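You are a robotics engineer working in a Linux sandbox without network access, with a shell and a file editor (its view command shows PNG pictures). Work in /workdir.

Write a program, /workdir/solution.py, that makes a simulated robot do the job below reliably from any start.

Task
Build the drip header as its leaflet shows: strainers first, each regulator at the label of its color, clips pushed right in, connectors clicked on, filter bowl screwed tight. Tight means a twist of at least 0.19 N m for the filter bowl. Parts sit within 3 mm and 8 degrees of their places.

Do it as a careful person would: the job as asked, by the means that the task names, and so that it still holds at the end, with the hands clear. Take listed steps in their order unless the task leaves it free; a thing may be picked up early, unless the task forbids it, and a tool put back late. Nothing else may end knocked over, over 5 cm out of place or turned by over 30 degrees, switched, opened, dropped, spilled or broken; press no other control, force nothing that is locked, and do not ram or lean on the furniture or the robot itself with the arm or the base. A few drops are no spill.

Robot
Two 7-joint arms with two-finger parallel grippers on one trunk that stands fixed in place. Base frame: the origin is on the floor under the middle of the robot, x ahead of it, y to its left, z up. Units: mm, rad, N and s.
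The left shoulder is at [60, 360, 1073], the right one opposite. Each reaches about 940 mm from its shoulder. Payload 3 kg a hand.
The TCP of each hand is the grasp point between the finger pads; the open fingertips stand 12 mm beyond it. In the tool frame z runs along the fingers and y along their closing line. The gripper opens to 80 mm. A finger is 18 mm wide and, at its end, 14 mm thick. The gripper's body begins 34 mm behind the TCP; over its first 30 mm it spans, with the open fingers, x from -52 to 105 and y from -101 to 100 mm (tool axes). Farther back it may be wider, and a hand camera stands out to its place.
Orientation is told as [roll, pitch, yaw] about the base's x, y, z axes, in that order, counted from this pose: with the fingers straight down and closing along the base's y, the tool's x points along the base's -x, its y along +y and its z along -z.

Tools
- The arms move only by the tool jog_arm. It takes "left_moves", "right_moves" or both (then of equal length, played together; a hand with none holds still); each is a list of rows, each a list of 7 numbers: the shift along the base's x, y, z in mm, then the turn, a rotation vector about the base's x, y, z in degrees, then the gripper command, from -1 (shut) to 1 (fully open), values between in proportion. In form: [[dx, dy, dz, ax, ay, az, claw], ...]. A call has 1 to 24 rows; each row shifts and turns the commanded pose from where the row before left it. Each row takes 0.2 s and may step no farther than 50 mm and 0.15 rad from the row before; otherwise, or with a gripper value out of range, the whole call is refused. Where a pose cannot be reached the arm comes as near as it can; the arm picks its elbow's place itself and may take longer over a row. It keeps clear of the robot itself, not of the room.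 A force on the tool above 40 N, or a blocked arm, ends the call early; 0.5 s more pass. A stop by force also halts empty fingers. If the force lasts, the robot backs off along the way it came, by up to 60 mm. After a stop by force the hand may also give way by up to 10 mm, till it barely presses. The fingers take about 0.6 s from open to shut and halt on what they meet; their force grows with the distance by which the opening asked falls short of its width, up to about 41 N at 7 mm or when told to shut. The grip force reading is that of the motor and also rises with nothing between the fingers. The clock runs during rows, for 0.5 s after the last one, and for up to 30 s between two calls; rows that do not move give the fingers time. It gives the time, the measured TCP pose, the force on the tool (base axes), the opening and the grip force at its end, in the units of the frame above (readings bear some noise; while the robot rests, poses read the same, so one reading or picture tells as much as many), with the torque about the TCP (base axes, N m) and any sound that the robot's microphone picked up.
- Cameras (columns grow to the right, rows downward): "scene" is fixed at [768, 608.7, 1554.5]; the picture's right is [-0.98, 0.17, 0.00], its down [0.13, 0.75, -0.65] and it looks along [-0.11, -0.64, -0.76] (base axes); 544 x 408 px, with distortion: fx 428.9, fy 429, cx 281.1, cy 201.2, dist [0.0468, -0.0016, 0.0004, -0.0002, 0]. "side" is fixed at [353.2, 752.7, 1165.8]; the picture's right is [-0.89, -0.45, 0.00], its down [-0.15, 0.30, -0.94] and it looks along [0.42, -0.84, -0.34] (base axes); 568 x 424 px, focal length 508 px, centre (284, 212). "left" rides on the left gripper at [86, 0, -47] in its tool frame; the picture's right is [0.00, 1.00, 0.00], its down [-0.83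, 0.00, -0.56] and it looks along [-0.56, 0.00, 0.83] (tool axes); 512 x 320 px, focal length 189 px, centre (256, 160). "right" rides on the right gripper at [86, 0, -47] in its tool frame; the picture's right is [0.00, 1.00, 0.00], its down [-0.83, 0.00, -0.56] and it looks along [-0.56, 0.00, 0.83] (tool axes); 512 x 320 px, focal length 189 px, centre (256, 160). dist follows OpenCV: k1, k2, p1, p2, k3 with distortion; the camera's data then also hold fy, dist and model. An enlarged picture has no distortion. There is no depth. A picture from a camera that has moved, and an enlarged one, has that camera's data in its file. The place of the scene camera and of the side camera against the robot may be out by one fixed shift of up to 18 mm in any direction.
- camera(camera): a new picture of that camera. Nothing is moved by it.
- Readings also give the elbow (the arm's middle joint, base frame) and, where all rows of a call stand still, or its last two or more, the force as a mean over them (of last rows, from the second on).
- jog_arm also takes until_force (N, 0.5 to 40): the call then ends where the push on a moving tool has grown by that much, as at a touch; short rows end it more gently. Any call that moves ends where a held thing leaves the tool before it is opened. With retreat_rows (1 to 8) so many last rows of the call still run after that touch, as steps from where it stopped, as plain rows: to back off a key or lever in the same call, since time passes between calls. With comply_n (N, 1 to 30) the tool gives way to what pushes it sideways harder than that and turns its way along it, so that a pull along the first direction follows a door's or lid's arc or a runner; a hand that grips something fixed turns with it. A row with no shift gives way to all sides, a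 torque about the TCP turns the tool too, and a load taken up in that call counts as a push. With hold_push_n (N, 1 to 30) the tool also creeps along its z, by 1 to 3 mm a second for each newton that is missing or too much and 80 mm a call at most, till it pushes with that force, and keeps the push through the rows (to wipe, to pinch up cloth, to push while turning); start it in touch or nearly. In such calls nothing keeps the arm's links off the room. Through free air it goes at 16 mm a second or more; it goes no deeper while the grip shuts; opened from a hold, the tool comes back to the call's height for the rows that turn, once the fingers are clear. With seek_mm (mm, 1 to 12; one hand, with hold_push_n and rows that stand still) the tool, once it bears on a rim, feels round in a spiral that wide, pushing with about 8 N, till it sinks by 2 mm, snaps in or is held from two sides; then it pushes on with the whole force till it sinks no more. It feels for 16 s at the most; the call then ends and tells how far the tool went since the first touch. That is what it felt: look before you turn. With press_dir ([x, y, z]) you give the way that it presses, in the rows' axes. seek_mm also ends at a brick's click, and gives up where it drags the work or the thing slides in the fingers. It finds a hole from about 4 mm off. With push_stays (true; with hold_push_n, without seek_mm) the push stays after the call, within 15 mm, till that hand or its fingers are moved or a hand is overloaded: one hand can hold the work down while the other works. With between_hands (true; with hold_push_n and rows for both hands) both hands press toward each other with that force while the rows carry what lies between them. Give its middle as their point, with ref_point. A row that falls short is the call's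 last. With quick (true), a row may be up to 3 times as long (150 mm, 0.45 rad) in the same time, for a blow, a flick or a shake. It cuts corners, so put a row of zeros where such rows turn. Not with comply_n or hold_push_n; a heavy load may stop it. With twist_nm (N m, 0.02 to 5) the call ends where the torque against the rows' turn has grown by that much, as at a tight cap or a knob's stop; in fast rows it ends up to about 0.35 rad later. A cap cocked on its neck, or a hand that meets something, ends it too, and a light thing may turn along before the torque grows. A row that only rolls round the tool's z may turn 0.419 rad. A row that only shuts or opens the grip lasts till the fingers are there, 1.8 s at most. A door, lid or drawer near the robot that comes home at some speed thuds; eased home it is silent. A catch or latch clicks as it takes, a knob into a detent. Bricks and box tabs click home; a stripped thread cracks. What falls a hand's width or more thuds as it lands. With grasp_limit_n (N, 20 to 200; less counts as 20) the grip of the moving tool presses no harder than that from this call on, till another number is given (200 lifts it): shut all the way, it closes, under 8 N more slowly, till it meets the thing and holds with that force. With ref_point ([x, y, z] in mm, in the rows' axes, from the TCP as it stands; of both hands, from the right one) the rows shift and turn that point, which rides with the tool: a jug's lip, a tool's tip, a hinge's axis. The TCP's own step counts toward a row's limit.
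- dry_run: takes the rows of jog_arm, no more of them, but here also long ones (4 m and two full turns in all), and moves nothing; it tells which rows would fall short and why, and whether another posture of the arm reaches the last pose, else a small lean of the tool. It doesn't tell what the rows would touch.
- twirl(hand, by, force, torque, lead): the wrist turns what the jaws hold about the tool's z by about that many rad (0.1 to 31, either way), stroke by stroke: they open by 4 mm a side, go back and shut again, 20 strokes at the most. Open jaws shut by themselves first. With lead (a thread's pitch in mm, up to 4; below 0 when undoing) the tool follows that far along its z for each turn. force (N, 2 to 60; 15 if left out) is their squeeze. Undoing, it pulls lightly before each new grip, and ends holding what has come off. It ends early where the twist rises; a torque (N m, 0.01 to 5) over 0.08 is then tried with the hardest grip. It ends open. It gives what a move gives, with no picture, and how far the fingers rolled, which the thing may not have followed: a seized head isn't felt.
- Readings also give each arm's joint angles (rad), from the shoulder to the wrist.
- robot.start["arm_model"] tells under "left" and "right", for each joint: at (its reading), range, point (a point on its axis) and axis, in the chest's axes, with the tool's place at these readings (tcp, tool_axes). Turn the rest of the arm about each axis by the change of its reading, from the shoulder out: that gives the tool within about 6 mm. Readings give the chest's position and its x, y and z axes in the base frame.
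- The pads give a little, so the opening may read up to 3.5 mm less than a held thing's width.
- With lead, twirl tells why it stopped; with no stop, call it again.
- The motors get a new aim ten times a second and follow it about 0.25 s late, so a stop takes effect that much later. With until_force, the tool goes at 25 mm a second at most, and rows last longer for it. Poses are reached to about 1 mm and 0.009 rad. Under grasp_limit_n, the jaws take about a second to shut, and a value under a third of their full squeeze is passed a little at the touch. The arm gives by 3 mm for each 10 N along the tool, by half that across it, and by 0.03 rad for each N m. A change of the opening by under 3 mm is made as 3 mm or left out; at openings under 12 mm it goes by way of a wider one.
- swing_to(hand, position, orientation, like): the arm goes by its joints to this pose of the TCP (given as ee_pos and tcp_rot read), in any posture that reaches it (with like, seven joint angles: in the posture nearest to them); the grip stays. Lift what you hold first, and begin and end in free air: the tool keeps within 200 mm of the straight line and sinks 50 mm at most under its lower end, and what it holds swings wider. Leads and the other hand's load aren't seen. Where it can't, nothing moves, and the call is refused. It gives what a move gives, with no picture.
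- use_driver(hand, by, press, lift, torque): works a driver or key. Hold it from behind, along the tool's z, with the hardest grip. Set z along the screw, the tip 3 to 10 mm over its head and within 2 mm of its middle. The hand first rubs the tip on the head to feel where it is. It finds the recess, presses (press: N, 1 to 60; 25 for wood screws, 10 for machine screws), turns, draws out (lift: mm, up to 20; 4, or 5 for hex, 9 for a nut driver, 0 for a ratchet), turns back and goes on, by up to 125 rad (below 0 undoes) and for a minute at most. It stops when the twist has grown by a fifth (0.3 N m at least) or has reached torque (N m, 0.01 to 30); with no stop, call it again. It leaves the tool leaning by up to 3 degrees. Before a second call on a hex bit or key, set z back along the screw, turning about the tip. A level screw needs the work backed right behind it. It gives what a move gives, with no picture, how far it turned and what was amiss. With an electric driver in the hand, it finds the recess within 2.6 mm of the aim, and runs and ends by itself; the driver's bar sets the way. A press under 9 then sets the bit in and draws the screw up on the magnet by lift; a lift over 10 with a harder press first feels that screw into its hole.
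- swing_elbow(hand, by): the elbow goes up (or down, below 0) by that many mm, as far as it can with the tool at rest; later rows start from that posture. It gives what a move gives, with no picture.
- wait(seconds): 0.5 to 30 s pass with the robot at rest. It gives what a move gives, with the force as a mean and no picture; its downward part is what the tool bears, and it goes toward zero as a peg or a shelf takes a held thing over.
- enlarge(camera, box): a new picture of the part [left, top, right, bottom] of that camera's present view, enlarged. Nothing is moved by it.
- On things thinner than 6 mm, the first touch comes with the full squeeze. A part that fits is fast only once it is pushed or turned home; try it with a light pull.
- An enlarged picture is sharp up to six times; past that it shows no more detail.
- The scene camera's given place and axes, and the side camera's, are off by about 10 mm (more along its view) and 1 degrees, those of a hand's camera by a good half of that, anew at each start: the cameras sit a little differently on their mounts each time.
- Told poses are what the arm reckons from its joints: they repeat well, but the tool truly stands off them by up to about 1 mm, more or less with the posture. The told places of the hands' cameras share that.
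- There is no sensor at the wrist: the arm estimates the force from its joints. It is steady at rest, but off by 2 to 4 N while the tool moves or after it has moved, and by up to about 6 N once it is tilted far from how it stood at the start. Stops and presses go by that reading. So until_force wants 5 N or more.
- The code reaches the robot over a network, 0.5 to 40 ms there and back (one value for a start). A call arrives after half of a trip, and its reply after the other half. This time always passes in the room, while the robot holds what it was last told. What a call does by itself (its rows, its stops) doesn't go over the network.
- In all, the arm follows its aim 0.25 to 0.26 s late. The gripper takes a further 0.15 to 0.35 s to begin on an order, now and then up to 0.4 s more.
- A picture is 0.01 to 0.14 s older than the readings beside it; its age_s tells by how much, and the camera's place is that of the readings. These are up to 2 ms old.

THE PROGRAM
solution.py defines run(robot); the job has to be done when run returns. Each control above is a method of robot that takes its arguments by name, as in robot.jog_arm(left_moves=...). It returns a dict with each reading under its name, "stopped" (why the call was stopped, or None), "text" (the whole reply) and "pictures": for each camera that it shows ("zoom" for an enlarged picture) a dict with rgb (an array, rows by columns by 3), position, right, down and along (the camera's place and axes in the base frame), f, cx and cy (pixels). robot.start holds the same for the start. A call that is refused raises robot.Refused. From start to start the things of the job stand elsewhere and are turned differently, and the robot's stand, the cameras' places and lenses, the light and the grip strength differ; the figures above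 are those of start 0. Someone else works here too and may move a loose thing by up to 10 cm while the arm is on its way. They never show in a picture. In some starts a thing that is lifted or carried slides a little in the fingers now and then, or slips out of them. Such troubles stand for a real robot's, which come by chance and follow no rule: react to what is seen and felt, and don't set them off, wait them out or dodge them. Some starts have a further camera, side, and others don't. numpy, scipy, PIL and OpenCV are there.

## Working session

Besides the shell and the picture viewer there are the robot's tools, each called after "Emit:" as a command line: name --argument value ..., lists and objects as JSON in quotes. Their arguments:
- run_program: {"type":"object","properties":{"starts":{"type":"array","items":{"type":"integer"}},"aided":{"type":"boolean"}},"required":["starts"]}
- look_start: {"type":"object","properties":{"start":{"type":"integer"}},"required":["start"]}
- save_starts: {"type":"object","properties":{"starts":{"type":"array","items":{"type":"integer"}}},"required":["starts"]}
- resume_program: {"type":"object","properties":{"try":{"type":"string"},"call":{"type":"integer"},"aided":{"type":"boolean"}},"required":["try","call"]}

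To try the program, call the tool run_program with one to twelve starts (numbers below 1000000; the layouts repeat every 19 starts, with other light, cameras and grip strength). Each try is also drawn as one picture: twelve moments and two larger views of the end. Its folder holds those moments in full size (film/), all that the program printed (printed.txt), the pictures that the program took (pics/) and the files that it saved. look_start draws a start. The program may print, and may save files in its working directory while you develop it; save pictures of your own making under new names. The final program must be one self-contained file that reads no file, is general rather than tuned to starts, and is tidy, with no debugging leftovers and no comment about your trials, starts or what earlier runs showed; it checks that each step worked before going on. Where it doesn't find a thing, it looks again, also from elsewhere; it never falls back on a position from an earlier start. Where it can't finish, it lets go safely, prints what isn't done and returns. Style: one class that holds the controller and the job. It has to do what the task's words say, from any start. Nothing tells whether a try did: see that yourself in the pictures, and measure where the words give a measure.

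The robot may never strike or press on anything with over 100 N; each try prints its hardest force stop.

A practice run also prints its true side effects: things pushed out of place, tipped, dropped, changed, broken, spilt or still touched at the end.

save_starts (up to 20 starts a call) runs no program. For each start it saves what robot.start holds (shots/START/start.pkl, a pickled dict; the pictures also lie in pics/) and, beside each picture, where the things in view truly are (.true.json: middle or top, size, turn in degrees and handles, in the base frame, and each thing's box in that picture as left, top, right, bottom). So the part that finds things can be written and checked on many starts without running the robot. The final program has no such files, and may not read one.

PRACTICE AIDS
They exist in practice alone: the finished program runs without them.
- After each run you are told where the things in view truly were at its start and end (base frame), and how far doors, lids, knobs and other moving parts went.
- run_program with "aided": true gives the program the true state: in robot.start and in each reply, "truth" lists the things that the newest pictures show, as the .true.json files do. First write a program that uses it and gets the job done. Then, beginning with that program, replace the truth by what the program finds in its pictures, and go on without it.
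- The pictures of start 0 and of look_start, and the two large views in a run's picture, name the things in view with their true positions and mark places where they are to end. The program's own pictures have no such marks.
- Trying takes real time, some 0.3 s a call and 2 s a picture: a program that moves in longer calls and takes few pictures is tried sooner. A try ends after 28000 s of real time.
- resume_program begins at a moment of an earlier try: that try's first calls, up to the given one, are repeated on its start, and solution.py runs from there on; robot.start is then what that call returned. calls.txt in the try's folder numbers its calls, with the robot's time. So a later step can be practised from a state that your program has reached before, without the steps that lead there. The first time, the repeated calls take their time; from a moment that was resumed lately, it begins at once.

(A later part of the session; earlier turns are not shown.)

View /tmp/conn049.png

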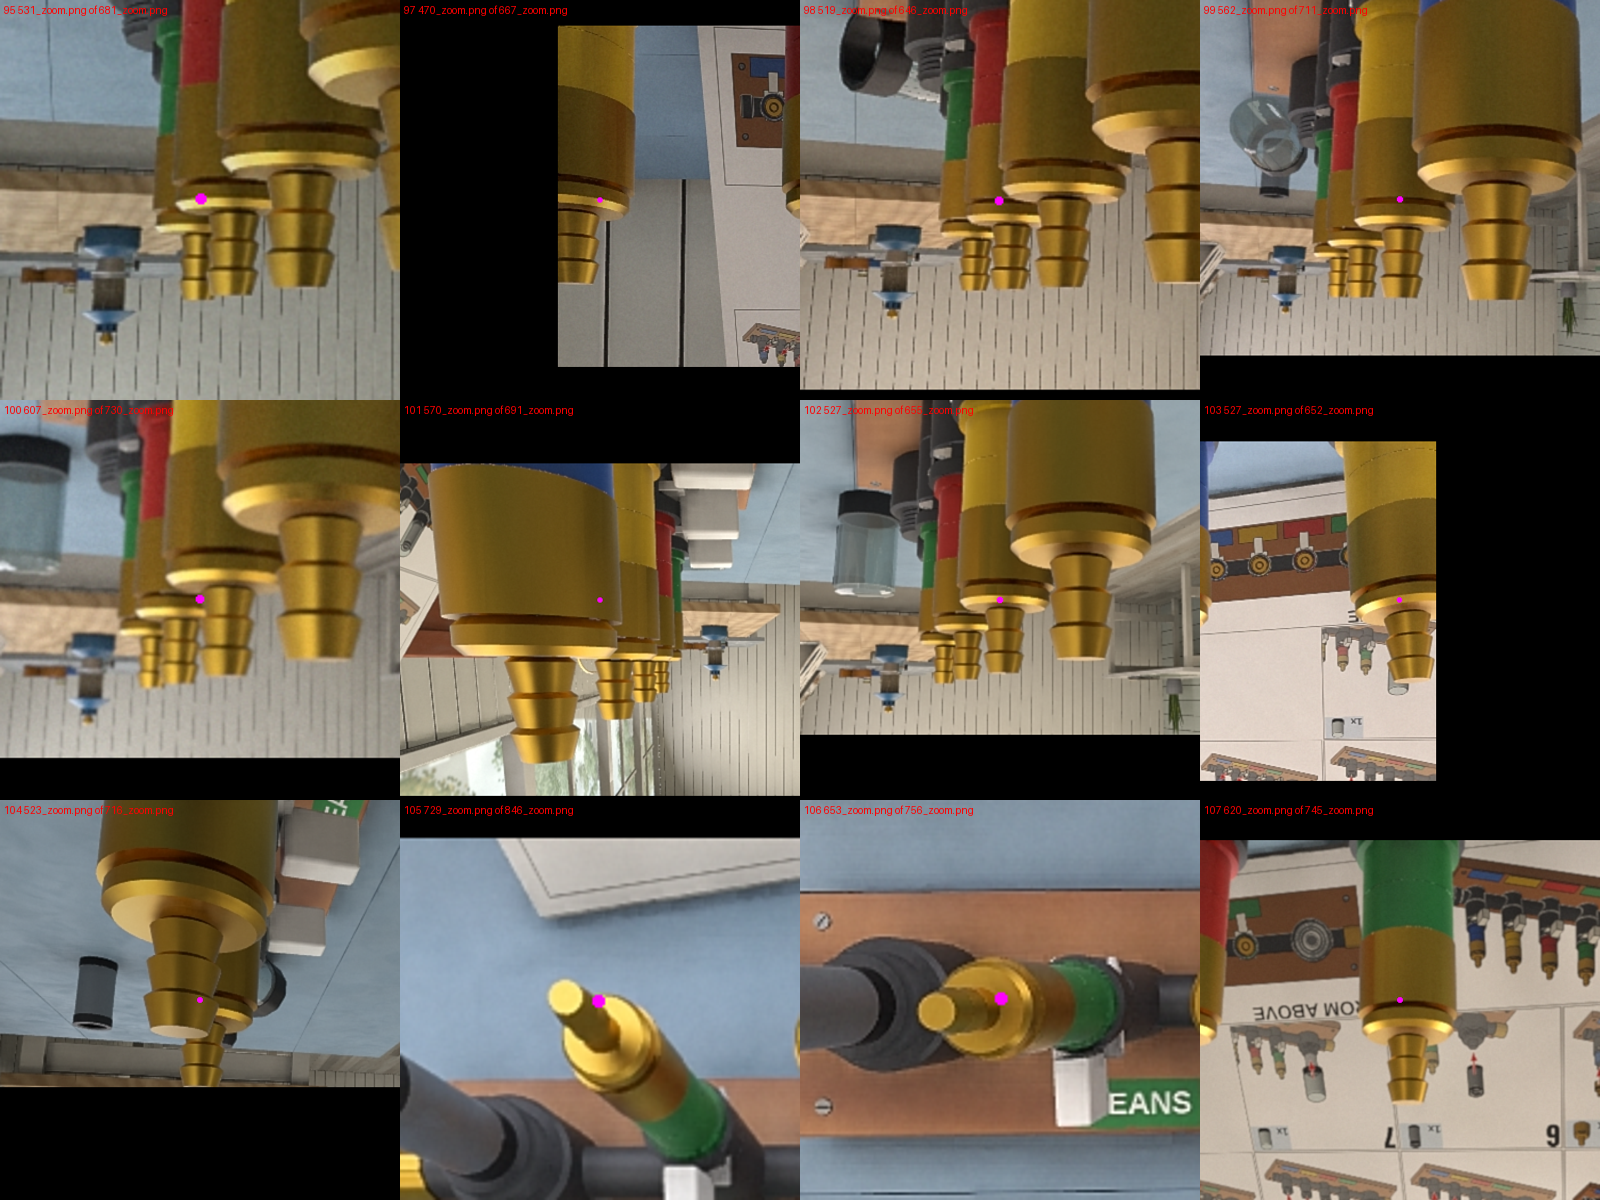

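```bash
cd /workdir && cp solution.py /tmp/final_049.py && rm -rf /tmp/src_049 && cp -r src /tmp/src_049 && cat dev/ship.sh && cat src/p8_dev.py && grep -n "log(\|dump\|save" src/p9_job.py && sh dev/ship.sh && wc -l solution.py
```

```text
sh /workdir/dev/build.sh; cp /workdir/dev/job.py /workdir/solution.py; python3 -c "import ast;ast.parse(open('/workdir/solution.py').read())"


import pickle, time
DUMP = True


def log(*words):
    np.set_printoptions(precision=2, suppress=True, linewidth=250)
    text = " ".join(str(round(float(w), 2) if isinstance(w, (float, np.floating)) else w) for w in words)
    with open("log.txt", "a") as f:
        f.write(text + "\n")


def dump(tag, name, pose, views, others, count=[0]):
    if DUMP:
        count[0] += 1
        pickle.dump(dict(tag=tag, name=name, pose=pose, others=[(getattr(o, "name", name), o.pose) for o in others],
                         views=[dict(hand=v.hand, tool=v.tool, mount=v.camera.mount, tint=v.camera.tint, f=v.f, centre=v.centre,
                                     png=cv2.imencode(".jpg", v.rgb, [1, 97, cv2.IMWRITE_JPEG_SAMPLING_FACTOR, cv2.IMWRITE_JPEG_SAMPLING_FACTOR_444])[1],
                                     hand_poses=[h.pose for h in v.own_hand]) for v in views]), open(f"dump{count[0]:03d}.pkl", "wb"))


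def save(j):
    t = j.readings["time"]
    pickle.dump(dict(time=t, fixed=[(f.name, f.pose) for f in j.fixed], loose=[(f.name, f.pose) for f in j.loose], headers=j.headers,
                     cameras=j.cameras, arms={h: {k: v for k, v in vars(a).items() if k in ("zero", "limits", "tool", "points", "axes")} for h, a in j.arms.items()},
                     places=j.places, bare=np.uint8(j.bare[::5, ::5]), terrain=np.float32(j.terrain[::5, ::5] - j.bench).astype(np.float16),
                     unparked=j.unparked, openings=j.openings), open(f"state{int(t):04d}.pkl", "wb"))
59:                log("  stop", self.readings["time"], self.readings["stopped"][:150], options, len(some), np.array(some[0]), self.tool(hand)[:3, 3], self.tool(hand)[:3, 2], np.array(self.readings[hand + "_force"]), np.array(self.readings[hand + "_joint angles"])) if "asked" not in self.readings["stopped"] else 0
167:            log("header", hand, len(own), self.headers[hand][:3, 3], edges)
182:        log(labels)
197:            log("rack", fit.pose[:3, 3], fit.colours, fit.edges)
214:                log(name, count, *[f"{middle(kind.body, f.pose).round()} {f.pose[2, 2]:.2f} {f.colours:.2f}/{f.edges:.2f}" for f in fits])
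377:            log(" hover", *difference(part.pose, fit.pose), fit.colours, fit.edges)
378:            dump("hover", part.name, fit.pose, views, self.others(part)) if height == 30 or not (fit.edges > 0.6 and fit.colours > 0.1) else 0
403:        log(" grip", self.readings[self.held.hand + "_opening"], self.readings[self.held.hand + "_finger_force"])
411:        dump("held", held.part.name, self.held_pose(), [view], self.others(None))
413:        log(" held", tool[:3, :3].T @ (middle(held.body, fit.pose) - middle(held.body, self.held_pose())), np.degrees(tool[:3, :3].T @ difference(self.held_pose(), fit.pose)[1]), fit.edges, fit.colours)
480:                log(" base", (pose @ inverted(base.pose) @ seat - correction @ seat)[:3, 3], edges)
490:        log(" eased", shortfall(kind, self.held_pose(), seat), np.array(self.readings[hand + "_force"]))
494:                log(" pushed", shortfall(kind, self.held_pose(), seat), np.array(self.readings[hand + "_force"]), [l for l in self.readings["text"].split("\n") if "heard" in l])
522:        dump("seated", part.name, seat, views, self.others(part))
523:        log(" seated", *[f"{shortfall(part.kind, fit.pose, seat):.1f}:{fit.colours:.2f}/{fit.edges:.2f}" for fit in fits], *difference(seat, fits[0].pose))
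575:                    save(self)
577:                    log("ERRAND", self.readings["time"], errand.deed.__name__, errand.part.name, errand.hand, errand.cost, errand.place.seat[1, 3] if errand.place else errand.target[:3, 3], errand.grip.width, errand.pick[:3, 3], errand.pick[:3, 2], errand.drop[:3, 2])
581:                log("SETBACK", self.readings["time"], trouble)
601:        log("stroke", cost, hand, len(tools), tools[0][:3, 2], tools[-1][:3, 2], tools[0][2, 0])
615:            log(" turn", done, angle, bool(stop), np.array(self.readings[hand + "_wrist_torque"]), [l for l in self.readings["text"].split("\n") if "heard" in l])
623:        save(self)
637:                log("SETBACK", self.readings["time"], trouble)
1514 solution.py
```

Emit:
run_program --starts '[100,102,107,108,110,111,112,113,114,115,116,117]'

```text
start 100: the program ran to its end; ended at 1341 s after 665 calls; force stops 1, the hardest at 40 N; side effects: none; picture: runs/050_start100/film.png
truly, at the start (base frame, mm): mesh strainer middle [618.0, 148.0, 769.0], turned -48.0 degrees; green flow regulator middle [877.0, -350.0, 777.0], turned 45.0 degrees; locking clip middle [683.0, 108.0, 749.0], turned 50.0 degrees; mesh strainer middle [630.0, 190.0, 769.0], turned 167.0 degrees; red flow regulator middle [723.0, -268.0, 781.0], turned -90.0 degrees; locking clip middle [655.0, 43.0, 749.0], turned 75.0 degrees; mesh strainer middle [739.0, 317.0, 769.0], turned 166.0 degrees; yellow flow regulator middle [787.0, -268.0, 781.0], turned -90.0 degrees; locking clip middle [608.0, -42.0, 749.0], turned 140.0 degrees; mesh strainer middle [715.0, 265.0, 769.0], turned 94.0 degrees; blue flow regulator middle [723.0, -332.0, 781.0], turned -90.0 degrees; locking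 clip middle [571.0, -169.0, 749.0], turned 165.0 degrees; filter screen middle [730.0, 416.0, 770.0], turned 21.0 degrees; hose connector middle [641.0, -120.0, 753.0], turned 127.0 degrees; hose connector middle [636.0, -220.0, 753.0], turned 0.0 degrees; hose connector middle [585.0, -284.0, 753.0], turned -141.0 degrees
truly, at the end (base frame, mm): mesh strainer middle [775.0, -20.0, 813.0], turned 120.0 degrees; green flow regulator middle [775.0, 46.0, 840.0], turned 45.0 degrees; locking clip middle [762.0, -150.0, 825.0], turned -89.0 degrees; mesh strainer middle [775.0, 45.0, 813.0], turned -12.0 degrees; red flow regulator middle [775.0, -20.0, 840.0], turned 22.0 degrees; locking clip middle [762.0, -86.0, 825.0], turned -89.0 degrees; mesh strainer middle [775.0, -150.0, 813.0], turned 117.0 degrees; yellow flow regulator middle [775.0, -86.0, 840.0], turned -152.0 degrees; locking clip middle [762.0, 45.0, 825.0], turned -89.0 degrees; mesh strainer middle [775.0, -85.0, 813.0], turned -136.0 degrees; blue flow regulator middle [775.0, -150.0, 840.0], turned 137.0 degrees; locking clip middle [763.0, -20.0, 825.0], turned -90.0 degrees; filter screen middle [775.0, 135.0, 838.0], turned -145.0 degrees; hose connector middle [775.0, -150.0, 881.0], turned -162.0 degrees; hose connector middle [775.0, -86.0, 881.0], turned -162.0 degrees; hose connector middle [775.0, 45.0, 881.0], turned 20.0 degrees
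The drip header is built.

start 102: the program ran to its end; ended at 1298 s after 651 calls; force stops 0; side effects: none; picture: runs/050_start102/film.png
truly, at the start (base frame, mm): mesh strainer middle [577.0, 65.0, 769.0], turned 155.0 degrees; green flow regulator middle [814.0, -459.0, 777.0], turned -102.0 degrees; locking clip middle [643.0, 77.0, 749.0], turned -134.0 degrees; mesh strainer middle [751.0, 236.0, 769.0], turned -88.0 degrees; red flow regulator middle [723.0, -318.0, 781.0], turned -90.0 degrees; locking clip middle [616.0, -11.0, 749.0], turned -98.0 degrees; mesh strainer middle [613.0, 172.0, 769.0], turned -89.0 degrees; yellow flow regulator middle [864.0, -251.0, 754.0], turned -21.0 degrees; locking clip middle [588.0, -73.0, 749.0], turned 2.0 degrees; mesh strainer middle [702.0, 260.0, 769.0], turned 139.0 degrees; blue flow regulator middle [748.0, -477.0, 754.0], turned -2.0 degrees; locking clip middle [587.0, -165.0, 749.0], turned 35.0 degrees; filter screen middle [831.0, 331.0, 770.0], turned -171.0 degrees; hose connector middle [671.0, -156.0, 753.0], turned -56.0 degrees; hose connector middle [640.0, -291.0, 753.0], turned -3.0 degrees; hose connector middle [583.0, -258.0, 753.0], turned 179.0 degrees
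truly, at the end (base frame, mm): mesh strainer middle [775.0, -5.0, 813.0], turned -16.0 degrees; green flow regulator middle [775.0, -6.0, 840.0], turned -76.0 degrees; locking clip middle [762.0, -6.0, 825.0], turned -89.0 degrees; mesh strainer middle [775.0, -135.0, 813.0], turned -127.0 degrees; red flow regulator middle [775.0, -70.0, 840.0], turned 67.0 degrees; locking clip middle [762.0, -135.0, 825.0], turned -90.0 degrees; mesh strainer middle [775.0, -70.0, 813.0], turned 81.0 degrees; yellow flow regulator middle [776.0, -135.0, 840.0], turned 87.0 degrees; locking clip middle [762.0, -69.0, 825.0], turned -91.0 degrees; mesh strainer middle [775.0, -200.0, 813.0], turned -156.0 degrees; blue flow regulator middle [775.0, -201.0, 840.0], turned 177.0 degrees; locking clip middle [763.0, -200.0, 825.0], turned -90.0 degrees; filter screen middle [775.0, 86.0, 838.0], turned -105.0 degrees; hose connector middle [775.0, -70.0, 881.0], turned 79.0 degrees; hose connector middle [775.0, -201.0, 881.0], turned -161.0 degrees; hose connector middle [775.0, -5.0, 881.0], turned 121.0 degrees
Setback: the connector is not where it was
The drip header is built.

start 107: the program ran to its end; ended at 1387 s after 693 calls; force stops 0; side effects: none; picture: runs/050_start107/film.png
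truly, at the start (base frame, mm): mesh strainer middle [630.0, 278.0, 769.0], turned -111.0 degrees; green flow regulator middle [872.0, -181.0, 777.0], turned -103.0 degrees; locking clip middle [673.0, 250.0, 749.0], turned 175.0 degrees; mesh strainer middle [735.0, 280.0, 769.0], turned -89.0 degrees; red flow regulator middle [773.0, -118.0, 781.0], turned -90.0 degrees; locking clip middle [700.0, 167.0, 749.0], turned -99.0 degrees; mesh strainer middle [827.0, 470.0, 769.0], turned -77.0 degrees; yellow flow regulator middle [773.0, -72.0, 754.0], turned -108.0 degrees; locking clip middle [706.0, 115.0, 749.0], turned 89.0 degrees; mesh strainer middle [634.0, 411.0, 769.0], turned 50.0 degrees; blue flow regulator middle [799.0, -322.0, 777.0], turned 150.0 degrees; locking clip middle [719.0, 43.0, 749.0], turned 6.0 degrees; filter screen middle [716.0, 345.0, 770.0], turned -178.0 degrees; hose connector middle [647.0, 66.0, 753.0], turned -78.0 degrees; hose connector middle [722.0, -55.0, 753.0], turned 173.0 degrees; hose connector middle [673.0, -134.0, 753.0], turned 90.0 degrees
truly, at the end (base frame, mm): mesh strainer middle [825.0, 0.0, 813.0], turned -139.0 degrees; green flow regulator middle [825.0, 195.0, 840.0], turned -57.0 degrees; locking clip middle [812.0, 0.0, 825.0], turned -89.0 degrees; mesh strainer middle [825.0, 195.0, 813.0], turned -114.0 degrees; red flow regulator middle [825.0, 130.0, 840.0], turned -68.0 degrees; locking clip middle [813.0, 195.0, 825.0], turned -89.0 degrees; mesh strainer middle [825.0, 65.0, 813.0], turned -27.0 degrees; yellow flow regulator middle [825.0, 65.0, 840.0], turned 13.0 degrees; locking clip middle [812.0, 65.0, 825.0], turned -90.0 degrees; mesh strainer middle [825.0, 131.0, 813.0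], turned -145.0 degrees; blue flow regulator middle [825.0, 0.0, 840.0], turned 167.0 degrees; locking clip middle [813.0, 130.0, 825.0], turned -90.0 degrees; filter screen middle [825.0, 285.0, 838.0], turned -28.0 degrees; hose connector middle [825.0, 65.0, 881.0], turned 119.0 degrees; hose connector middle [825.0, 0.0, 881.0], turned 169.0 degrees; hose connector middle [825.0, 130.0, 881.0], turned 119.0 degrees
The drip header is built.

start 108: the program ran to its end; ended at 2190 s after 1087 calls; force stops 0; side effects: none; picture: runs/050_start108/film.png
truly, at the start (base frame, mm): mesh strainer middle [578.0, 133.0, 769.0], turned -64.0 degrees; green flow regulator middle [845.0, -456.0, 777.0], turned 134.0 degrees; locking clip middle [655.0, 55.0, 749.0], turned -34.0 degrees; mesh strainer middle [632.0, 155.0, 769.0], turned 136.0 degrees; red flow regulator middle [723.0, -318.0, 781.0], turned -90.0 degrees; locking clip middle [640.0, -19.0, 749.0], turned -110.0 degrees; mesh strainer middle [582.0, 194.0, 769.0], turned -128.0 degrees; yellow flow regulator middle [819.0, -379.0, 777.0], turned -103.0 degrees; locking clip middle [559.0, -69.0, 749.0], turned -28.0 degrees; mesh strainer middle [679.0, 372.0, 769.0], turned 67.0 degrees; blue flow regulator middle [785.0, -496.0, 777.0], turned -10.0 degrees; locking clip middle [652.0, -172.0, 749.0], turned -57.0 degrees; filter screen middle [695.0, 229.0, 770.0], turned -127.0 degrees; hose connector middle [642.0, -287.0, 753.0], turned 54.0 degrees; hose connector middle [638.0, -352.0, 753.0], turned 6.0 degrees; hose connector middle [587.0, -485.0, 753.0], turned -18.0 degrees
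truly, at the end (base frame, mm): mesh strainer middle [775.0, -200.0, 813.0], turned 151.0 degrees; green flow regulator middle [775.0, -6.0, 840.0], turned 84.0 degrees; locking clip middle [762.0, -136.0, 825.0], turned -89.0 degrees; mesh strainer middle [775.0, -5.0, 813.0], turned 112.0 degrees; red flow regulator middle [774.0, -70.0, 840.0], turned 141.0 degrees; locking clip middle [762.0, -5.0, 825.0], turned -90.0 degrees; mesh strainer middle [775.0, -70.0, 813.0], turned 39.0 degrees; yellow flow regulator middle [775.0, -135.0, 840.0], turned -72.0 degrees; locking clip middle [763.0, -70.0, 825.0], turned -89.0 degrees; mesh strainer middle [775.0, -136.0, 813.0], turned -149.0 degrees; blue flow regulator middle [776.0, -200.0, 840.0], turned 6.0 degrees; locking clip middle [763.0, -200.0, 825.0], turned -90.0 degrees; filter screen middle [775.0, 85.0, 838.0], turned 180.0 degrees; hose connector middle [776.0, -200.0, 881.0], turned -159.0 degrees; hose connector middle [775.0, -5.0, 881.0], turned 119.0 degrees; hose connector middle [775.0, -70.0, 881.0], turned 101.0 degrees
Setback: the clip is not in the fingers
Setback: the connector is not in the fingers
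Setback: the bowl does not go into its place
Setback: the left arm was stopped: stopped in row 5 (left hand): the held thing left the tool; the commanded pose is now the measured one
Setback: no bowl was found that can be taken to its place
Setback: no bowl was found that can be taken to its place
Setback: no bowl was found that can be taken to its place
Setback: no bowl was found that can be taken to its place
Setback: no bowl was found that can be taken to its place
Setback: no bowl was found that can be taken to its place
Setback: no bowl was found that can be taken to its place
Setback: no bowl was found that can be taken to its place
Setback: no bowl was found that can be taken to its place
Setback: no bowl was found that can be taken to its place
Setback: no bowl was found that can be taken to its place
Setback: no bowl was found that can be taken to its place
Setback: no bowl was found that can be taken to its place
Not done, as the work does not get on. Still to mount: bowl. The bowl is not screwed tight.

start 110: the program ran to its end; ended at 1803 s after 849 calls; force stops 1, the hardest at 40 N; side effects: none; picture: runs/050_start110/film.png
truly, at the start (base frame, mm): mesh strainer middle [723.0, 210.0, 769.0], turned 14.0 degrees; green flow regulator middle [935.0, -224.0, 777.0], turned -35.0 degrees; locking clip middle [623.0, 234.0, 749.0], turned 10.0 degrees; mesh strainer middle [746.0, 340.0, 769.0], turned -27.0 degrees; red flow regulator middle [758.0, -113.0, 777.0], turned 36.0 degrees; locking clip middle [659.0, 157.0, 749.0], turned -78.0 degrees; mesh strainer middle [666.0, 373.0, 769.0], turned -60.0 degrees; yellow flow regulator middle [940.0, -172.0, 777.0], turned 175.0 degrees; locking clip middle [700.0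, 89.0, 749.0], turned 133.0 degrees; mesh strainer middle [638.0, 528.0, 769.0], turned 104.0 degrees; blue flow regulator middle [754.0, -301.0, 761.0], turned 5.0 degrees; locking clip middle [710.0, 0.0, 749.0], turned -93.0 degrees; filter screen middle [679.0, 214.0, 770.0], turned 179.0 degrees; hose connector middle [733.0, -44.0, 753.0], turned -116.0 degrees; hose connector middle [657.0, -106.0, 753.0], turned 47.0 degrees; hose connector middle [638.0, -203.0, 753.0], turned -152.0 degrees
truly, at the end (base frame, mm): mesh strainer middle [825.0, 79.0, 813.0], turned -21.0 degrees; green flow regulator middle [824.0, 145.0, 840.0], turned 142.0 degrees; locking clip middle [812.0, -50.0, 825.0], turned -89.0 degrees; mesh strainer middle [825.0, 14.0, 813.0], turned 87.0 degrees; red flow regulator middle [825.0, 80.0, 840.0], turned 71.0 degrees; locking clip middle [812.0, 15.0, 825.0], turned -91.0 degrees; mesh strainer middle [825.0, -50.0, 813.0], turned -10.0 degrees; yellow flow regulator middle [825.0, 15.0, 840.0], turned -167.0 degrees; locking clip middle [813.0, 80.0, 825.0], turned -90.0 degrees; mesh strainer middle [825.0, 146.0, 813.0], turned -105.0 degrees; blue flow regulator middle [825.0, -50.0, 840.0], turned 122.0 degrees; locking clip middle [812.0, 145.0, 825.0], turned -89.0 degrees; filter screen middle [825.0, 235.0, 838.0], turned -3.0 degrees; hose connector middle [825.0, -50.0, 881.0], turned 94.0 degrees; hose connector middle [825.0, 145.0, 881.0], turned 102.0 degrees; hose connector middle [825.0, 15.0, 881.0], turned 113.0 degrees
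Setback: the left arm was stopped: stopped in row 6 (left hand): the held thing left the tool; the commanded pose is now the measured one
Setback: the left arm was stopped: stopped in row 4 (left hand): the held thing left the tool; the commanded pose is now the measured one
Setback: the green regulator is not where it was
Setback: the green regulator is not in the fingers
Setback: the left arm was stopped: stopped in row 9 (left hand): the held thing left the tool; the commanded pose is now the measured one
The drip header is built.

start 111: the program ran to its end; ended at 1298 s after 645 calls; force stops 0; side effects: none; picture: runs/050_start111/film.png
truly, at the start (base frame, mm): mesh strainer middle [641.0, 159.0, 769.0], turned 35.0 degrees; green flow regulator middle [820.0, -331.0, 777.0], turned -20.0 degrees; locking clip middle [592.0, 64.0, 749.0], turned -94.0 degrees; mesh strainer middle [645.0, 264.0, 769.0], turned 2.0 degrees; red flow regulator middle [649.0, -229.0, 754.0], turned -108.0 degrees; locking clip middle [676.0, 68.0, 749.0], turned -159.0 degrees; mesh strainer middle [753.0, 316.0, 769.0], turned 165.0 degrees; yellow flow regulator middle [787.0, -268.0, 781.0], turned -90.0 degrees; locking clip middle [646.0, -37.0, 749.0], turned -94.0 degrees; mesh strainer middle [626.0, 335.0, 769.0], turned 150.0 degrees; blue flow regulator middle [662.0, -411.0, 777.0], turned 114.0 degrees; locking clip middle [660.0, -101.0, 749.0], turned -47.0 degrees; filter screen middle [702.0, 355.0, 770.0], turned 10.0 degrees; hose connector middle [646.0, -172.0, 753.0], turned 169.0 degrees; hose connector middle [581.0, -223.0, 753.0], turned -70.0 degrees; hose connector middle [634.0, -288.0, 753.0], turned -74.0 degrees
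truly, at the end (base frame, mm): mesh strainer middle [776.0, -20.0, 813.0], turned -154.0 degrees; green flow regulator middle [775.0, 45.0, 840.0], turned -114.0 degrees; locking clip middle [763.0, 46.0, 825.0], turned -90.0 degrees; mesh strainer middle [775.0, 45.0, 813.0], turned -15.0 degrees; red flow regulator middle [775.0, -19.0, 840.0], turned -8.0 degrees; locking clip middle [763.0, -150.0, 825.0], turned -90.0 degrees; mesh strainer middle [774.0, -150.0, 813.0], turned -94.0 degrees; yellow flow regulator middle [775.0, -85.0, 840.0], turned -82.0 degrees; locking clip middle [762.0, -20.0, 825.0], turned -90.0 degrees; mesh strainer middle [775.0, -85.0, 813.0], turned -59.0 degrees; blue flow regulator middle [775.0, -150.0, 840.0], turned -52.0 degrees; locking clip middle [763.0, -85.0, 825.0], turned -90.0 degrees; filter screen middle [775.0, 134.0, 838.0], turned 172.0 degrees; hose connector middle [775.0, -150.0, 881.0], turned 78.0 degrees; hose connector middle [775.0, -20.0, 881.0], turned 62.0 degrees; hose connector middle [775.0, -85.0, 881.0], turned 80.0 degrees
The drip header is built.

start 112: the program ran to its end; ended at 1227 s after 619 calls; force stops 0; side effects: none; picture: runs/050_start112/film.png
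truly, at the start (base frame, mm): mesh strainer middle [670.0, 187.0, 769.0], turned -92.0 degrees; green flow regulator middle [897.0, -260.0, 777.0], turned -61.0 degrees; locking clip middle [636.0, 239.0, 749.0], turned 96.0 degrees; mesh strainer middle [617.0, 387.0, 769.0], turned 143.0 degrees; red flow regulator middle [723.0, -168.0, 781.0], turned -90.0 degrees; locking clip middle [608.0, 170.0, 749.0], turned -40.0 degrees; mesh strainer middle [720.0, 361.0, 769.0], turned 119.0 degrees; yellow flow regulator middle [918.0, -186.0, 777.0], turned -80.0 degrees; locking clip middle [661.0, 96.0, 749.0], turned -46.0 degrees; mesh strainer middle [674.0, 426.0, 769.0], turned 26.0 degrees; blue flow regulator middle [654.0, -307.0, 777.0], turned -67.0 degrees; locking clip middle [605.0, 32.0, 749.0], turned 77.0 degrees; filter screen middle [593.0, 327.0, 770.0], turned -21.0 degrees; hose connector middle [611.0, -32.0, 753.0], turned 50.0 degrees; hose connector middle [687.0, -106.0, 762.0], turned -69.0 degrees; hose connector middle [611.0, -189.0, 753.0], turned 172.0 degrees
truly, at the end (base frame, mm): mesh strainer middle [775.0, 15.0, 813.0], turned -104.0 degrees; green flow regulator middle [774.0, 145.0, 840.0], turned -68.0 degrees; locking clip middle [762.0, 144.0, 825.0], turned -89.0 degrees; mesh strainer middle [775.0, 80.0, 813.0], turned -56.0 degrees; red flow regulator middle [774.0, 80.0, 840.0], turned -86.0 degrees; locking clip middle [762.0, 15.0, 825.0], turned -91.0 degrees; mesh strainer middle [775.0, 145.0, 813.0], turned -108.0 degrees; yellow flow regulator middle [775.0, 15.0, 840.0], turned -36.0 degrees; locking clip middle [762.0, -50.0, 825.0], turned -91.0 degrees; mesh strainer middle [775.0, -50.0, 813.0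], turned 174.0 degrees; blue flow regulator middle [775.0, -50.0, 840.0], turned 126.0 degrees; locking clip middle [762.0, 80.0, 825.0], turned -89.0 degrees; filter screen middle [774.0, 235.0, 838.0], turned 157.0 degrees; hose connector middle [775.0, -50.0, 881.0], turned 106.0 degrees; hose connector middle [775.0, 15.0, 881.0], turned -83.0 degrees; hose connector middle [775.0, 80.0, 881.0], turned 99.0 degrees
Setback: the bowl is not where it was
The drip header is built.

start 113: the program ran to its end; ended at 1355 s after 682 calls; force stops 0; side effects: none; picture: runs/050_start113/film.png
truly, at the start (base frame, mm): mesh strainer middle [618.0, 127.0, 769.0], turned 78.0 degrees; green flow regulator middle [899.0, -380.0, 777.0], turned -123.0 degrees; locking clip middle [631.0, 58.0, 749.0], turned 71.0 degrees; mesh strainer middle [667.0, 114.0, 769.0], turned 20.0 degrees; red flow regulator middle [723.0, -368.0, 781.0], turned -90.0 degrees; locking clip middle [661.0, -39.0, 749.0], turned -68.0 degrees; mesh strainer middle [684.0, 171.0, 769.0], turned 158.0 degrees; yellow flow regulator middle [802.0, -315.0, 777.0], turned -167.0 degrees; locking clip middle [623.0, -122.0, 749.0], turned -135.0 degrees; mesh strainer middle [644.0, 285.0, 769.0], turned -133.0 degrees; blue flow regulator middle [723.0, -432.0, 781.0], turned -90.0 degrees; locking clip middle [637.0, -196.0, 749.0], turned 81.0 degrees; filter screen middle [633.0, 197.0, 770.0], turned -44.0 degrees; hose connector middle [666.0, -305.0, 753.0], turned -140.0 degrees; hose connector middle [593.0, -366.0, 753.0], turned -30.0 degrees; hose connector middle [662.0, -472.0, 753.0], turned 95.0 degrees
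truly, at the end (base frame, mm): mesh strainer middle [775.0, -185.0, 813.0], turned 48.0 degrees; green flow regulator middle [775.0, -55.0, 840.0], turned -97.0 degrees; locking clip middle [762.0, -55.0, 825.0], turned -89.0 degrees; mesh strainer middle [776.0, -250.0, 813.0], turned -6.0 degrees; red flow regulator middle [774.0, -120.0, 840.0], turned 59.0 degrees; locking clip middle [762.0, -250.0, 825.0], turned -91.0 degrees; mesh strainer middle [775.0, -120.0, 813.0], turned -55.0 degrees; yellow flow regulator middle [775.0, -186.0, 840.0], turned 115.0 degrees; locking clip middle [762.0, -185.0, 825.0], turned -90.0 degrees; mesh strainer middle [775.0, -56.0, 813.0], turned 25.0 degrees; blue flow regulator middle [775.0, -251.0, 840.0], turned 143.0 degrees; locking clip middle [762.0, -120.0, 825.0], turned -90.0 degrees; filter screen middle [775.0, 35.0, 838.0], turned 136.0 degrees; hose connector middle [775.0, -251.0, 881.0], turned -162.0 degrees; hose connector middle [774.0, -120.0, 881.0], turned -159.0 degrees; hose connector middle [775.0, -55.0, 881.0], turned 80.0 degrees
Setback: the clip is not where it was
The drip header is built.

start 114: the program ran to its end; ended at 1237 s after 615 calls; force stops 0; side effects: none; picture: runs/050_start114/film.png
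truly, at the start (base frame, mm): mesh strainer middle [715.0, 183.0, 769.0], turned -63.0 degrees; green flow regulator middle [877.0, -457.0, 777.0], turned -88.0 degrees; locking clip middle [592.0, 121.0, 749.0], turned -57.0 degrees; mesh strainer middle [607.0, 186.0, 769.0], turned 81.0 degrees; red flow regulator middle [723.0, -318.0, 781.0], turned -90.0 degrees; locking clip middle [599.0, 5.0, 749.0], turned -123.0 degrees; mesh strainer middle [653.0, 240.0, 769.0], turned 64.0 degrees; yellow flow regulator middle [787.0, -318.0, 781.0], turned -90.0 degrees; locking clip middle [618.0, -90.0, 749.0], turned 16.0 degrees; mesh strainer middle [621.0, 308.0, 769.0], turned -49.0 degrees; blue flow regulator middle [723.0, -382.0, 781.0], turned -90.0 degrees; locking clip middle [615.0, -186.0, 749.0], turned 68.0 degrees; filter screen middle [725.0, 282.0, 770.0], turned -137.0 degrees; hose connector middle [707.0, -256.0, 753.0], turned 77.0 degrees; hose connector middle [634.0, -339.0, 753.0], turned 130.0 degrees; hose connector middle [613.0, -266.0, 753.0], turned 15.0 degrees
truly, at the end (base frame, mm): mesh strainer middle [775.0, -136.0, 813.0], turned -74.0 degrees; green flow regulator middle [775.0, -6.0, 840.0], turned -58.0 degrees; locking clip middle [762.0, -200.0, 825.0], turned -91.0 degrees; mesh strainer middle [776.0, -200.0, 813.0], turned 47.0 degrees; red flow regulator middle [775.0, -70.0, 840.0], turned -164.0 degrees; locking clip middle [762.0, -5.0, 825.0], turned -91.0 degrees; mesh strainer middle [776.0, -5.0, 813.0], turned 40.0 degrees; yellow flow regulator middle [776.0, -135.0, 840.0], turned 166.0 degrees; locking clip middle [762.0, -134.0, 825.0], turned -90.0 degrees; mesh strainer middle [776.0, -70.0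, 813.0], turned 105.0 degrees; blue flow regulator middle [776.0, -200.0, 840.0], turned 147.0 degrees; locking clip middle [763.0, -70.0, 825.0], turned -90.0 degrees; filter screen middle [775.0, 84.0, 838.0], turned -16.0 degrees; hose connector middle [776.0, -200.0, 881.0], turned -158.0 degrees; hose connector middle [775.0, -70.0, 881.0], turned -161.0 degrees; hose connector middle [776.0, -135.0, 881.0], turned -157.0 degrees
The drip header is built.

start 115: the program ran to its end; ended at 1547 s after 777 calls; force stops 0; side effects: none; picture: runs/050_start115/film.png
truly, at the start (base frame, mm): mesh strainer middle [624.0, 98.0, 769.0], turned 1.0 degrees; green flow regulator middle [694.0, -417.0, 777.0], turned 55.0 degrees; locking clip middle [686.0, 130.0, 749.0], turned 125.0 degrees; mesh strainer middle [704.0, 239.0, 769.0], turned -93.0 degrees; red flow regulator middle [773.0, -268.0, 781.0], turned -90.0 degrees; locking clip middle [692.0, 14.0, 749.0], turned 155.0 degrees; mesh strainer middle [722.0, 291.0, 769.0], turned 138.0 degrees; yellow flow regulator middle [903.0, -243.0, 777.0], turned 121.0 degrees; locking clip middle [686.0, -95.0, 749.0], turned -75.0 degrees; mesh strainer middle [677.0, 372.0, 769.0], turned 46.0 degrees; blue flow regulator middle [773.0, -332.0, 781.0], turned -90.0 degrees; locking clip middle [749.0, -120.0, 749.0], turned 9.0 degrees; filter screen middle [651.0, 231.0, 770.0], turned -72.0 degrees; hose connector middle [646.0, -170.0, 753.0], turned -40.0 degrees; hose connector middle [649.0, -239.0, 753.0], turned 160.0 degrees; hose connector middle [703.0, -218.0, 762.0], turned -90.0 degrees
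truly, at the end (base frame, mm): mesh strainer middle [826.0, -150.0, 813.0], turned -24.0 degrees; green flow regulator middle [825.0, 45.0, 840.0], turned -121.0 degrees; locking clip middle [812.0, 45.0, 825.0], turned -88.0 degrees; mesh strainer middle [825.0, 45.0, 813.0], turned 54.0 degrees; red flow regulator middle [825.0, -20.0, 840.0], turned 32.0 degrees; locking clip middle [812.0, -20.0, 825.0], turned -90.0 degrees; mesh strainer middle [825.0, -85.0, 813.0], turned -33.0 degrees; yellow flow regulator middle [824.0, -85.0, 840.0], turned 151.0 degrees; locking clip middle [812.0, -150.0, 825.0], turned -90.0 degrees; mesh strainer middle [824.0, -20.0, 813.0], turned -156.0 degrees; blue flow regulator middle [825.0, -150.0, 840.0], turned 162.0 degrees; locking clip middle [812.0, -85.0, 825.0], turned -90.0 degrees; filter screen middle [825.0, 135.0, 838.0], turned 105.0 degrees; hose connector middle [825.0, -20.0, 881.0], turned 108.0 degrees; hose connector middle [825.0, 45.0, 881.0], turned 98.0 degrees; hose connector middle [825.0, -150.0, 881.0], turned 37.0 degrees
Setback: the right arm was stopped: stopped in row 5 (right hand): the held thing left the tool; the commanded pose is now the measured one
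Setback: the right arm was stopped: stopped in row 5 (right hand): the held thing left the tool; the commanded pose is now the measured one
The drip header is built.

start 116: the program ran to its end; ended at 1353 s after 675 calls; force stops 1, the hardest at 40 N; side effects: none; picture: runs/050_start116/film.png
truly, at the start (base frame, mm): mesh strainer middle [661.0, 253.0, 769.0], turned 113.0 degrees; green flow regulator middle [881.0, -188.0, 777.0], turned 70.0 degrees; locking clip middle [669.0, 175.0, 749.0], turned -45.0 degrees; mesh strainer middle [573.0, 259.0, 769.0], turned -92.0 degrees; red flow regulator middle [716.0, -111.0, 777.0], turned 164.0 degrees; locking clip middle [571.0, 199.0, 749.0], turned -6.0 degrees; mesh strainer middle [670.0, 430.0, 769.0], turned -8.0 degrees; yellow flow regulator middle [787.0, -168.0, 781.0], turned -90.0 degrees; locking clip middle [648.0, 64.0, 749.0], turned -96.0 degrees; mesh strainer middle [645.0, 552.0, 769.0], turned 107.0 degrees; blue flow regulator middle [833.0, -281.0, 777.0], turned 171.0 degrees; locking clip middle [636.0, -9.0, 749.0], turned 77.0 degrees; filter screen middle [584.0, 371.0, 770.0], turned -116.0 degrees; hose connector middle [645.0, -92.0, 753.0], turned -120.0 degrees; hose connector middle [604.0, -170.0, 753.0], turned 157.0 degrees; hose connector middle [661.0, -238.0, 753.0], turned 16.0 degrees
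truly, at the end (base frame, mm): mesh strainer middle [775.0, 80.0, 813.0], turned -76.0 degrees; green flow regulator middle [775.0, 146.0, 840.0], turned 101.0 degrees; locking clip middle [762.0, 15.0, 825.0], turned -92.0 degrees; mesh strainer middle [775.0, 15.0, 813.0], turned -107.0 degrees; red flow regulator middle [775.0, 80.0, 840.0], turned 166.0 degrees; locking clip middle [762.0, -51.0, 825.0], turned -89.0 degrees; mesh strainer middle [775.0, -50.0, 813.0], turned 136.0 degrees; yellow flow regulator middle [775.0, 15.0, 840.0], turned 7.0 degrees; locking clip middle [763.0, 80.0, 825.0], turned -90.0 degrees; mesh strainer middle [775.0, 144.0, 813.0], turned -177.0 degrees; blue flow regulator middle [775.0, -50.0, 840.0], turned -165.0 degrees; locking clip middle [762.0, 145.0, 825.0], turned -90.0 degrees; filter screen middle [775.0, 235.0, 838.0], turned 52.0 degrees; hose connector middle [775.0, 80.0, 881.0], turned 98.0 degrees; hose connector middle [775.0, -50.0, 881.0], turned 99.0 degrees; hose connector middle [775.0, 146.0, 881.0], turned 101.0 degrees
Setback: the left arm was stopped: stopped in row 8 (left hand): the held thing left the tool; the commanded pose is now the measured one
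The drip header is built.

start 117: the program ran to its end; ended at 1275 s after 650 calls; force stops 0; side effects: none; picture: runs/050_start117/film.png
truly, at the start (base frame, mm): mesh strainer middle [559.0, -2.0, 769.0], turned 85.0 degrees; green flow regulator middle [830.0, -415.0, 777.0], turned 43.0 degrees; locking clip middle [642.0, 52.0, 749.0], turned 106.0 degrees; mesh strainer middle [612.0, 115.0, 769.0], turned -74.0 degrees; red flow regulator middle [723.0, -368.0, 781.0], turned -90.0 degrees; locking clip middle [614.0, -72.0, 749.0], turned 16.0 degrees; mesh strainer middle [661.0, 130.0, 769.0], turned 36.0 degrees; yellow flow regulator middle [786.0, -326.0, 777.0], turned 54.0 degrees; locking clip middle [643.0, -144.0, 749.0], turned -79.0 degrees; mesh strainer middle [689.0, 214.0, 769.0], turned -107.0 degrees; blue flow regulator middle [723.0, -432.0, 781.0], turned -90.0 degrees; locking clip middle [595.0, -198.0, 749.0], turned -104.0 degrees; filter screen middle [679.0, -50.0, 770.0], turned -3.0 degrees; hose connector middle [681.0, -253.0, 753.0], turned 7.0 degrees; hose connector middle [648.0, -343.0, 753.0], turned 107.0 degrees; hose connector middle [581.0, -370.0, 753.0], turned -131.0 degrees
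truly, at the end (base frame, mm): mesh strainer middle [775.0, -249.0, 813.0], turned -123.0 degrees; green flow regulator middle [775.0, -55.0, 840.0], turned 84.0 degrees; locking clip middle [763.0, -185.0, 825.0], turned -89.0 degrees; mesh strainer middle [776.0, -55.0, 813.0], turned 102.0 degrees; red flow regulator middle [775.0, -120.0, 840.0], turned 51.0 degrees; locking clip middle [763.0, -250.0, 825.0], turned -91.0 degrees; mesh strainer middle [774.0, -185.0, 813.0], turned 0.0 degrees; yellow flow regulator middle [776.0, -185.0, 840.0], turned -65.0 degrees; locking clip middle [762.0, -121.0, 825.0], turned -90.0 degrees; mesh strainer middle [776.0, -120.0, 813.0], turned 55.0 degrees; blue flow regulator middle [776.0, -250.0, 840.0], turned 179.0 degrees; locking clip middle [762.0, -55.0, 825.0], turned -89.0 degrees; filter screen middle [775.0, 34.0, 838.0], turned 14.0 degrees; hose connector middle [776.0, -250.0, 881.0], turned -162.0 degrees; hose connector middle [775.0, -55.0, 881.0], turned 79.0 degrees; hose connector middle [776.0, -185.0, 881.0], turned -159.0 degrees
Setback: the header was not found
The drip header is built.
```

```bash
cd /workdir && awk '/ERRAND.*bowl/{f=1} f' runs/050_start108/log.txt | cut -c1-260 | head -130
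```

```text
ERRAND 1135.8 insert bowl left 0.05 90.0 48 [768.24 248.94 808.2 ] [ 0.57 -0.01 -0.82] [ 0.54 -0.2  -0.82]
 hover [-0.52  0.15  0.6 ] [ 0.    0.01 -0.  ] 0.67 0.92
 hover [-0.5  -0.01  0.44] [0.   0.01 0.  ] 0.74 0.91
 grip 48.1 36.8
 grip 47.7 35.4
 held [-5.35 -0.08 11.18] [-0.18 -5.67 -0.13] 0.7 0.28
 base [-0.17  0.25 -0.06] 0.85
 eased 11.92 [3.5 2.6 1.8]
 grip 47.7 35.5
 held [-0.15 -0.05  0.17] [-0.05  0.62 -0.04] 0.76 0.31
 base [ 0.35  0.12 -0.05] 0.87
 eased 11.63 [1.1 1.3 1.9]
 grip 47.7 35.9
 held [-0.35  0.13 -0.06] [-0.11 -0.5  -0.09] 0.81 0.28
 base [ 0.18 -0.01 -0.1 ] 0.87
 eased 11.4 [1.  1.5 0.6]
 grip 47.7 34.8
 held [ 0.78 -0.03 -0.13] [0.07 0.84 0.06] 0.76 0.34
 base [-0.07  0.   -0.33] 0.88
 eased 6.4 [3.1 0.9 2.9]
 grip 47.7 35.4
 held [ 0.33 -0.14  0.04] [0.09 0.25 0.07] 0.8 0.32
 base [-0.    0.02  0.07] 0.86
 eased 11.23 [1.2 1.5 1.8]
 grip 47.7 35.3
 held [-0.26 -0.03 -0.19] [-0.03 -0.37 -0.02] 0.81 0.37
 base [-0.14 -0.07 -0.05] 0.91
 eased 6.8 [3.  1.9 1.3]
 grip 47.7 35.4
 held [ 0.32 -0.07  0.53] [0.   0.78 0.  ] 0.75 0.26
 base [0.36 0.13 0.03] 0.87
 eased 5.73 [ 5.2 -0.2 -0.1]
 grip 47.4 34.4
 held [-1.1   0.18  1.27] [ 0.04 -1.53  0.03] 0.64 0.27
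 base [ 0.23  0.23 -0.04] 0.87
 eased 4.4 [3.7 4.4 2.3]
 grip 47.4 34.1
 held [ 0.53 -0.05  0.47] [ 0.01 -0.53  0.01] 0.68 0.29
 base [ 0.17  0.23 -0.08] 0.83
 eased 9.64 [1.4 2.5 2.3]
 grip 47.4 34.5
 held [-3.47 -0.01  1.69] [-0.14  0.73 -0.12] 0.75 0.38
 base [ 0.14  0.15 -0.02] 0.84
 eased 5.94 [ 2.6  2.7 -0.5]
SETBACK 1292.2 the bowl does not go into its place
 seated 2.2:-0.47/0.53 5.0:-0.49/0.57 8.5:-0.46/0.48 15.4:-0.48/0.51 [ 2.3  -0.46  2.24] [ 0.   -0.02 -0.  ]
bowl 1 [828. 231. 783.] 1.00 0.75/0.60
ERRAND 1367.0 insert bowl left 0.11 90.0 48 [827.97 230.55 808.2 ] [ 0.57 -0.06 -0.82] [-0.2  -0.54 -0.82]
 hover [-0.22  0.88 -0.1 ] [ 0. -0.  0.] 0.57 0.87
 hover [-0.21  0.88 -0.55] [ 0.01 -0.01  0.  ] 0.63 0.89
 grip 47.7 37.0
  stop 1400.0 stopped in row 5 (left hand): the held thing left the tool; the commanded pose is now the measured one {} 24 [ 2.23  1.17  0.46 -4.18  1.33  6.56 -1.  ] [833.9 231.4 958.8] [ 0.51 -0.03 -0.86] [ 3.1  2.  -0.8] [ 0.15  0.65  0.01  1.62 -0.17  0.35
SETBACK 1400.0 the left arm was stopped: stopped in row 5 (left hand): the held thing left the tool; the commanded pose is now the measured one
 seated -1.3:-0.13/0.49 5.4:-0.06/0.41 10.1:-0.11/0.42 14.9:-0.09/0.40 [-0.05 -1.39 -1.35] [-0.  0.  0.]
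bowl 1
SETBACK 1464.4 no bowl was found that can be taken to its place
bowl 1
SETBACK 1524.3 no bowl was found that can be taken to its place
bowl 1
SETBACK 1583.8 no bowl was found that can be taken to its place
bowl 1
SETBACK 1643.2 no bowl was found that can be taken to its place
bowl 1
SETBACK 1702.5 no bowl was found that can be taken to its place
bowl 1
SETBACK 1762.4 no bowl was found that can be taken to its place
bowl 1
SETBACK 1821.9 no bowl was found that can be taken to its place
bowl 1
SETBACK 1881.7 no bowl was found that can be taken to its place
bowl 1
SETBACK 1942.2 no bowl was found that can be taken to its place
bowl 1
SETBACK 2002.1 no bowl was found that can be taken to its place
bowl 1
SETBACK 2062.4 no bowl was found that can be taken to its place
bowl 1
SETBACK 2123.6 no bowl was found that can be taken to its place
bowl 1
SETBACK 2183.5 no bowl was found that can be taken to its place
```

```bash
cd /workdir && for s in 100 110 116; do echo == $s; grep -n -B8 -A4 "  stop.*40 N" runs/050_start$s/log.txt | cut -c1-330; done; echo; head -12 runs/050_start117/log.txt | cut -c1-200
```

```text
== 100
202- seated 0.6:0.85/0.85 1.0:0.85/0.85 6.5:0.79/0.63 14.6:0.74/0.62 [-0.28 -0.21  0.58] [-0.  0. -0.]
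203-ERRAND 1115.1 insert bowl left 0.02 90.0 48 [832.27 304.43 807.93] [ 0.57 -0.02 -0.82] [ 0.54 -0.2  -0.82]
204- hover [0.15 0.52 0.29] [ 0.    0.01 -0.  ] 0.57 0.96
205- hover [0.46 0.37 0.21] [ 0.    0.01 -0.01] 0.58 0.92
206- grip 47.9 34.9
207- grip 47.9 35.5
208- held [ 0.53  0.94 -1.29] [-0.39  0.06 -0.28] 0.67 0.28
209- base [-0.3  -0.22 -0.32] 0.82
210:  stop 1148.9 stopped in row 4 (left hand): the force on the tool passed its limit at 40 N (the readings are from after the stop); the commanded pose is now the mea {'until_force': 8} 6 [ 0.13  0.22 -1.16 -0.05 -0.07 -0.   -1.  ] [774.  135.1 872.3] [ 0.53 -0.19 -0.82] [ 3.  -0.4  3.3] [-0.15  0.8   0.42  1.71 -1.04  0.17 -2
211- eased 1.94 [ 3.  -0.4  3.3]
212- seated 0.1:0.46/0.87 4.5:0.37/0.80 8.7:0.35/0.80 13.9:0.28/0.67 [-0.74  0.75  0.06] [0.01 0.01 0.  ]
213-stroke 5.04 left 17 [ 0.34 -0.03 -0.94] [ 0.03 -0.34 -0.94] -0.34
214- turn 80.08 80.08 False [0.04 0.12 0.02] []
== 110
270- seated 1.1:0.83/0.85 1.3:0.83/0.88 4.0:0.77/0.87 15.5:0.71/0.68 [-0.31  0.03  1.06] [ 0.    0.01 -0.  ]
271-ERRAND 1574.6 insert bowl left 0.98 90.0 48 [896.95 384.93 765.74] [ 0.45 -0.55 -0.71] [ 0.66 -0.24 -0.71]
272- hover [-0.05 -0.17  0.46] [-0.02 -0.01 -0.01] 0.58 0.91
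273- hover [-0.09 -0.34  1.27] [-0.03 -0.02 -0.01] 0.63 0.94
274- grip 48.4 41.3
275- grip 48.4 41.1
276- held [ 0.75 -0.15 -2.04] [-0.04 -2.18  0.04] 0.98 0.52
277- base [ 0.  0. -0.] 0.0
278:  stop 1617.8 stopped in row 5 (left hand): the force on the tool passed its limit at 40 N (the readings are from after the stop); the commanded pose is now the mea {'until_force': 8} 6 [ 0.03  0.01 -1.18  0.01 -0.03  0.   -1.  ] [826.1 234.3 871.2] [ 0.64 -0.24 -0.73] [-4.9  2.   0.4] [-0.07  0.83  0.32  1.71  0.37 -0.1  -0
279- eased 1.32 [-4.9  2.   0.4]
280- seated 0.8:0.55/0.95 4.2:0.53/0.90 10.8:0.52/0.80 14.3:0.52/0.75 [-0.93  0.34  0.84] [-0. -0. -0.]
281-stroke 5.04 left 17 [ 0.34 -0.03 -0.94] [ 0.03 -0.34 -0.94] -0.34
282- turn 79.52 79.52 False [ 0.02 -0.05  0.22] []
== 116
217- held [-2.55  0.44 -0.34] [ 0.01  0.6  -0.26] 0.84 0.51
218-ERRAND 1127.6 insert bowl left 0.62 90.0 48 [663.15 353.65 765.99] [-0.41 -0.71 -0.57] [ 0.56 -0.1  -0.82]
219- hover [ 5.94 -1.26  0.29] [-0.02  0.01  0.01] 0.56 0.88
220- hover [ 5.92 -1.14  0.23] [-0.01  0.01  0.  ] 0.61 0.94
221- grip 47.9 36.2
222- grip 47.9 35.5
223- held [ 0.54 -0.44 -1.26] [-0.17 -2.44  0.12] 0.89 0.6
224- base [-0.  0.  0.] 0.0
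225:  stop 1164.4 stopped in row 5 (left hand): the force on the tool passed its limit at 40 N (the readings are from after the stop); the commanded pose is now the mea {'until_force': 8} 7 [-0.03 -0.09 -1.44 -0.02 -0.02  0.   -1.  ] [775.2 234.9 871.4] [ 0.53 -0.1  -0.84] [-1.6 -0.9  3.4] [ 0.12  0.66  0.03  1.89 -0.16  0.02  0
226- eased 1.59 [-1.6 -0.9  3.4]
227- seated 0.4:0.57/0.92 5.0:0.51/0.85 10.7:0.46/0.77 15.6:0.49/0.71 [-0.33  0.3   0.39] [-0.    0.01 -0.  ]
228-stroke 5.05 left 17 [-0.17  0.3  -0.94] [ 0.26  0.22 -0.94] 0.34
229- turn 79.94 79.94 False [0.24 0.11 0.16] []

header left 7 [776.34 -55.36 733.82] 0.54
SETBACK 84.6 the header was not found
header left 9 [775.11 -55.45 739.74] 0.84
header right 11 [775.31 -54.83 739.53] 0.82
('green', 'red', 'yellow', 'blue')
rack [ 755.45 -398.88  739.64] 0.54 0.66
green regulator 1 [ 830. -414.  777.] 1.00 0.75/0.73
red regulator 1 [ 723. -367.  781.] 1.00 0.46/0.71
yellow regulator 1 [ 786. -325.  777.] 1.00 0.70/0.73
blue regulator 1 [ 723. -431.  781.] 1.00 0.73/0.69
connector 4 [ 635. -488.  753.] 0.00 0.67/0.65 [ 681. -252.  753.] 0.00 0.61/0.65 [ 582. -370.  752.] 0.00 0.65/0.56 [ 649. -343.  753.] 0.00 0.74/0.51
bowl 1 [785. 147. 766.] 0.00 0.69/0.72
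```

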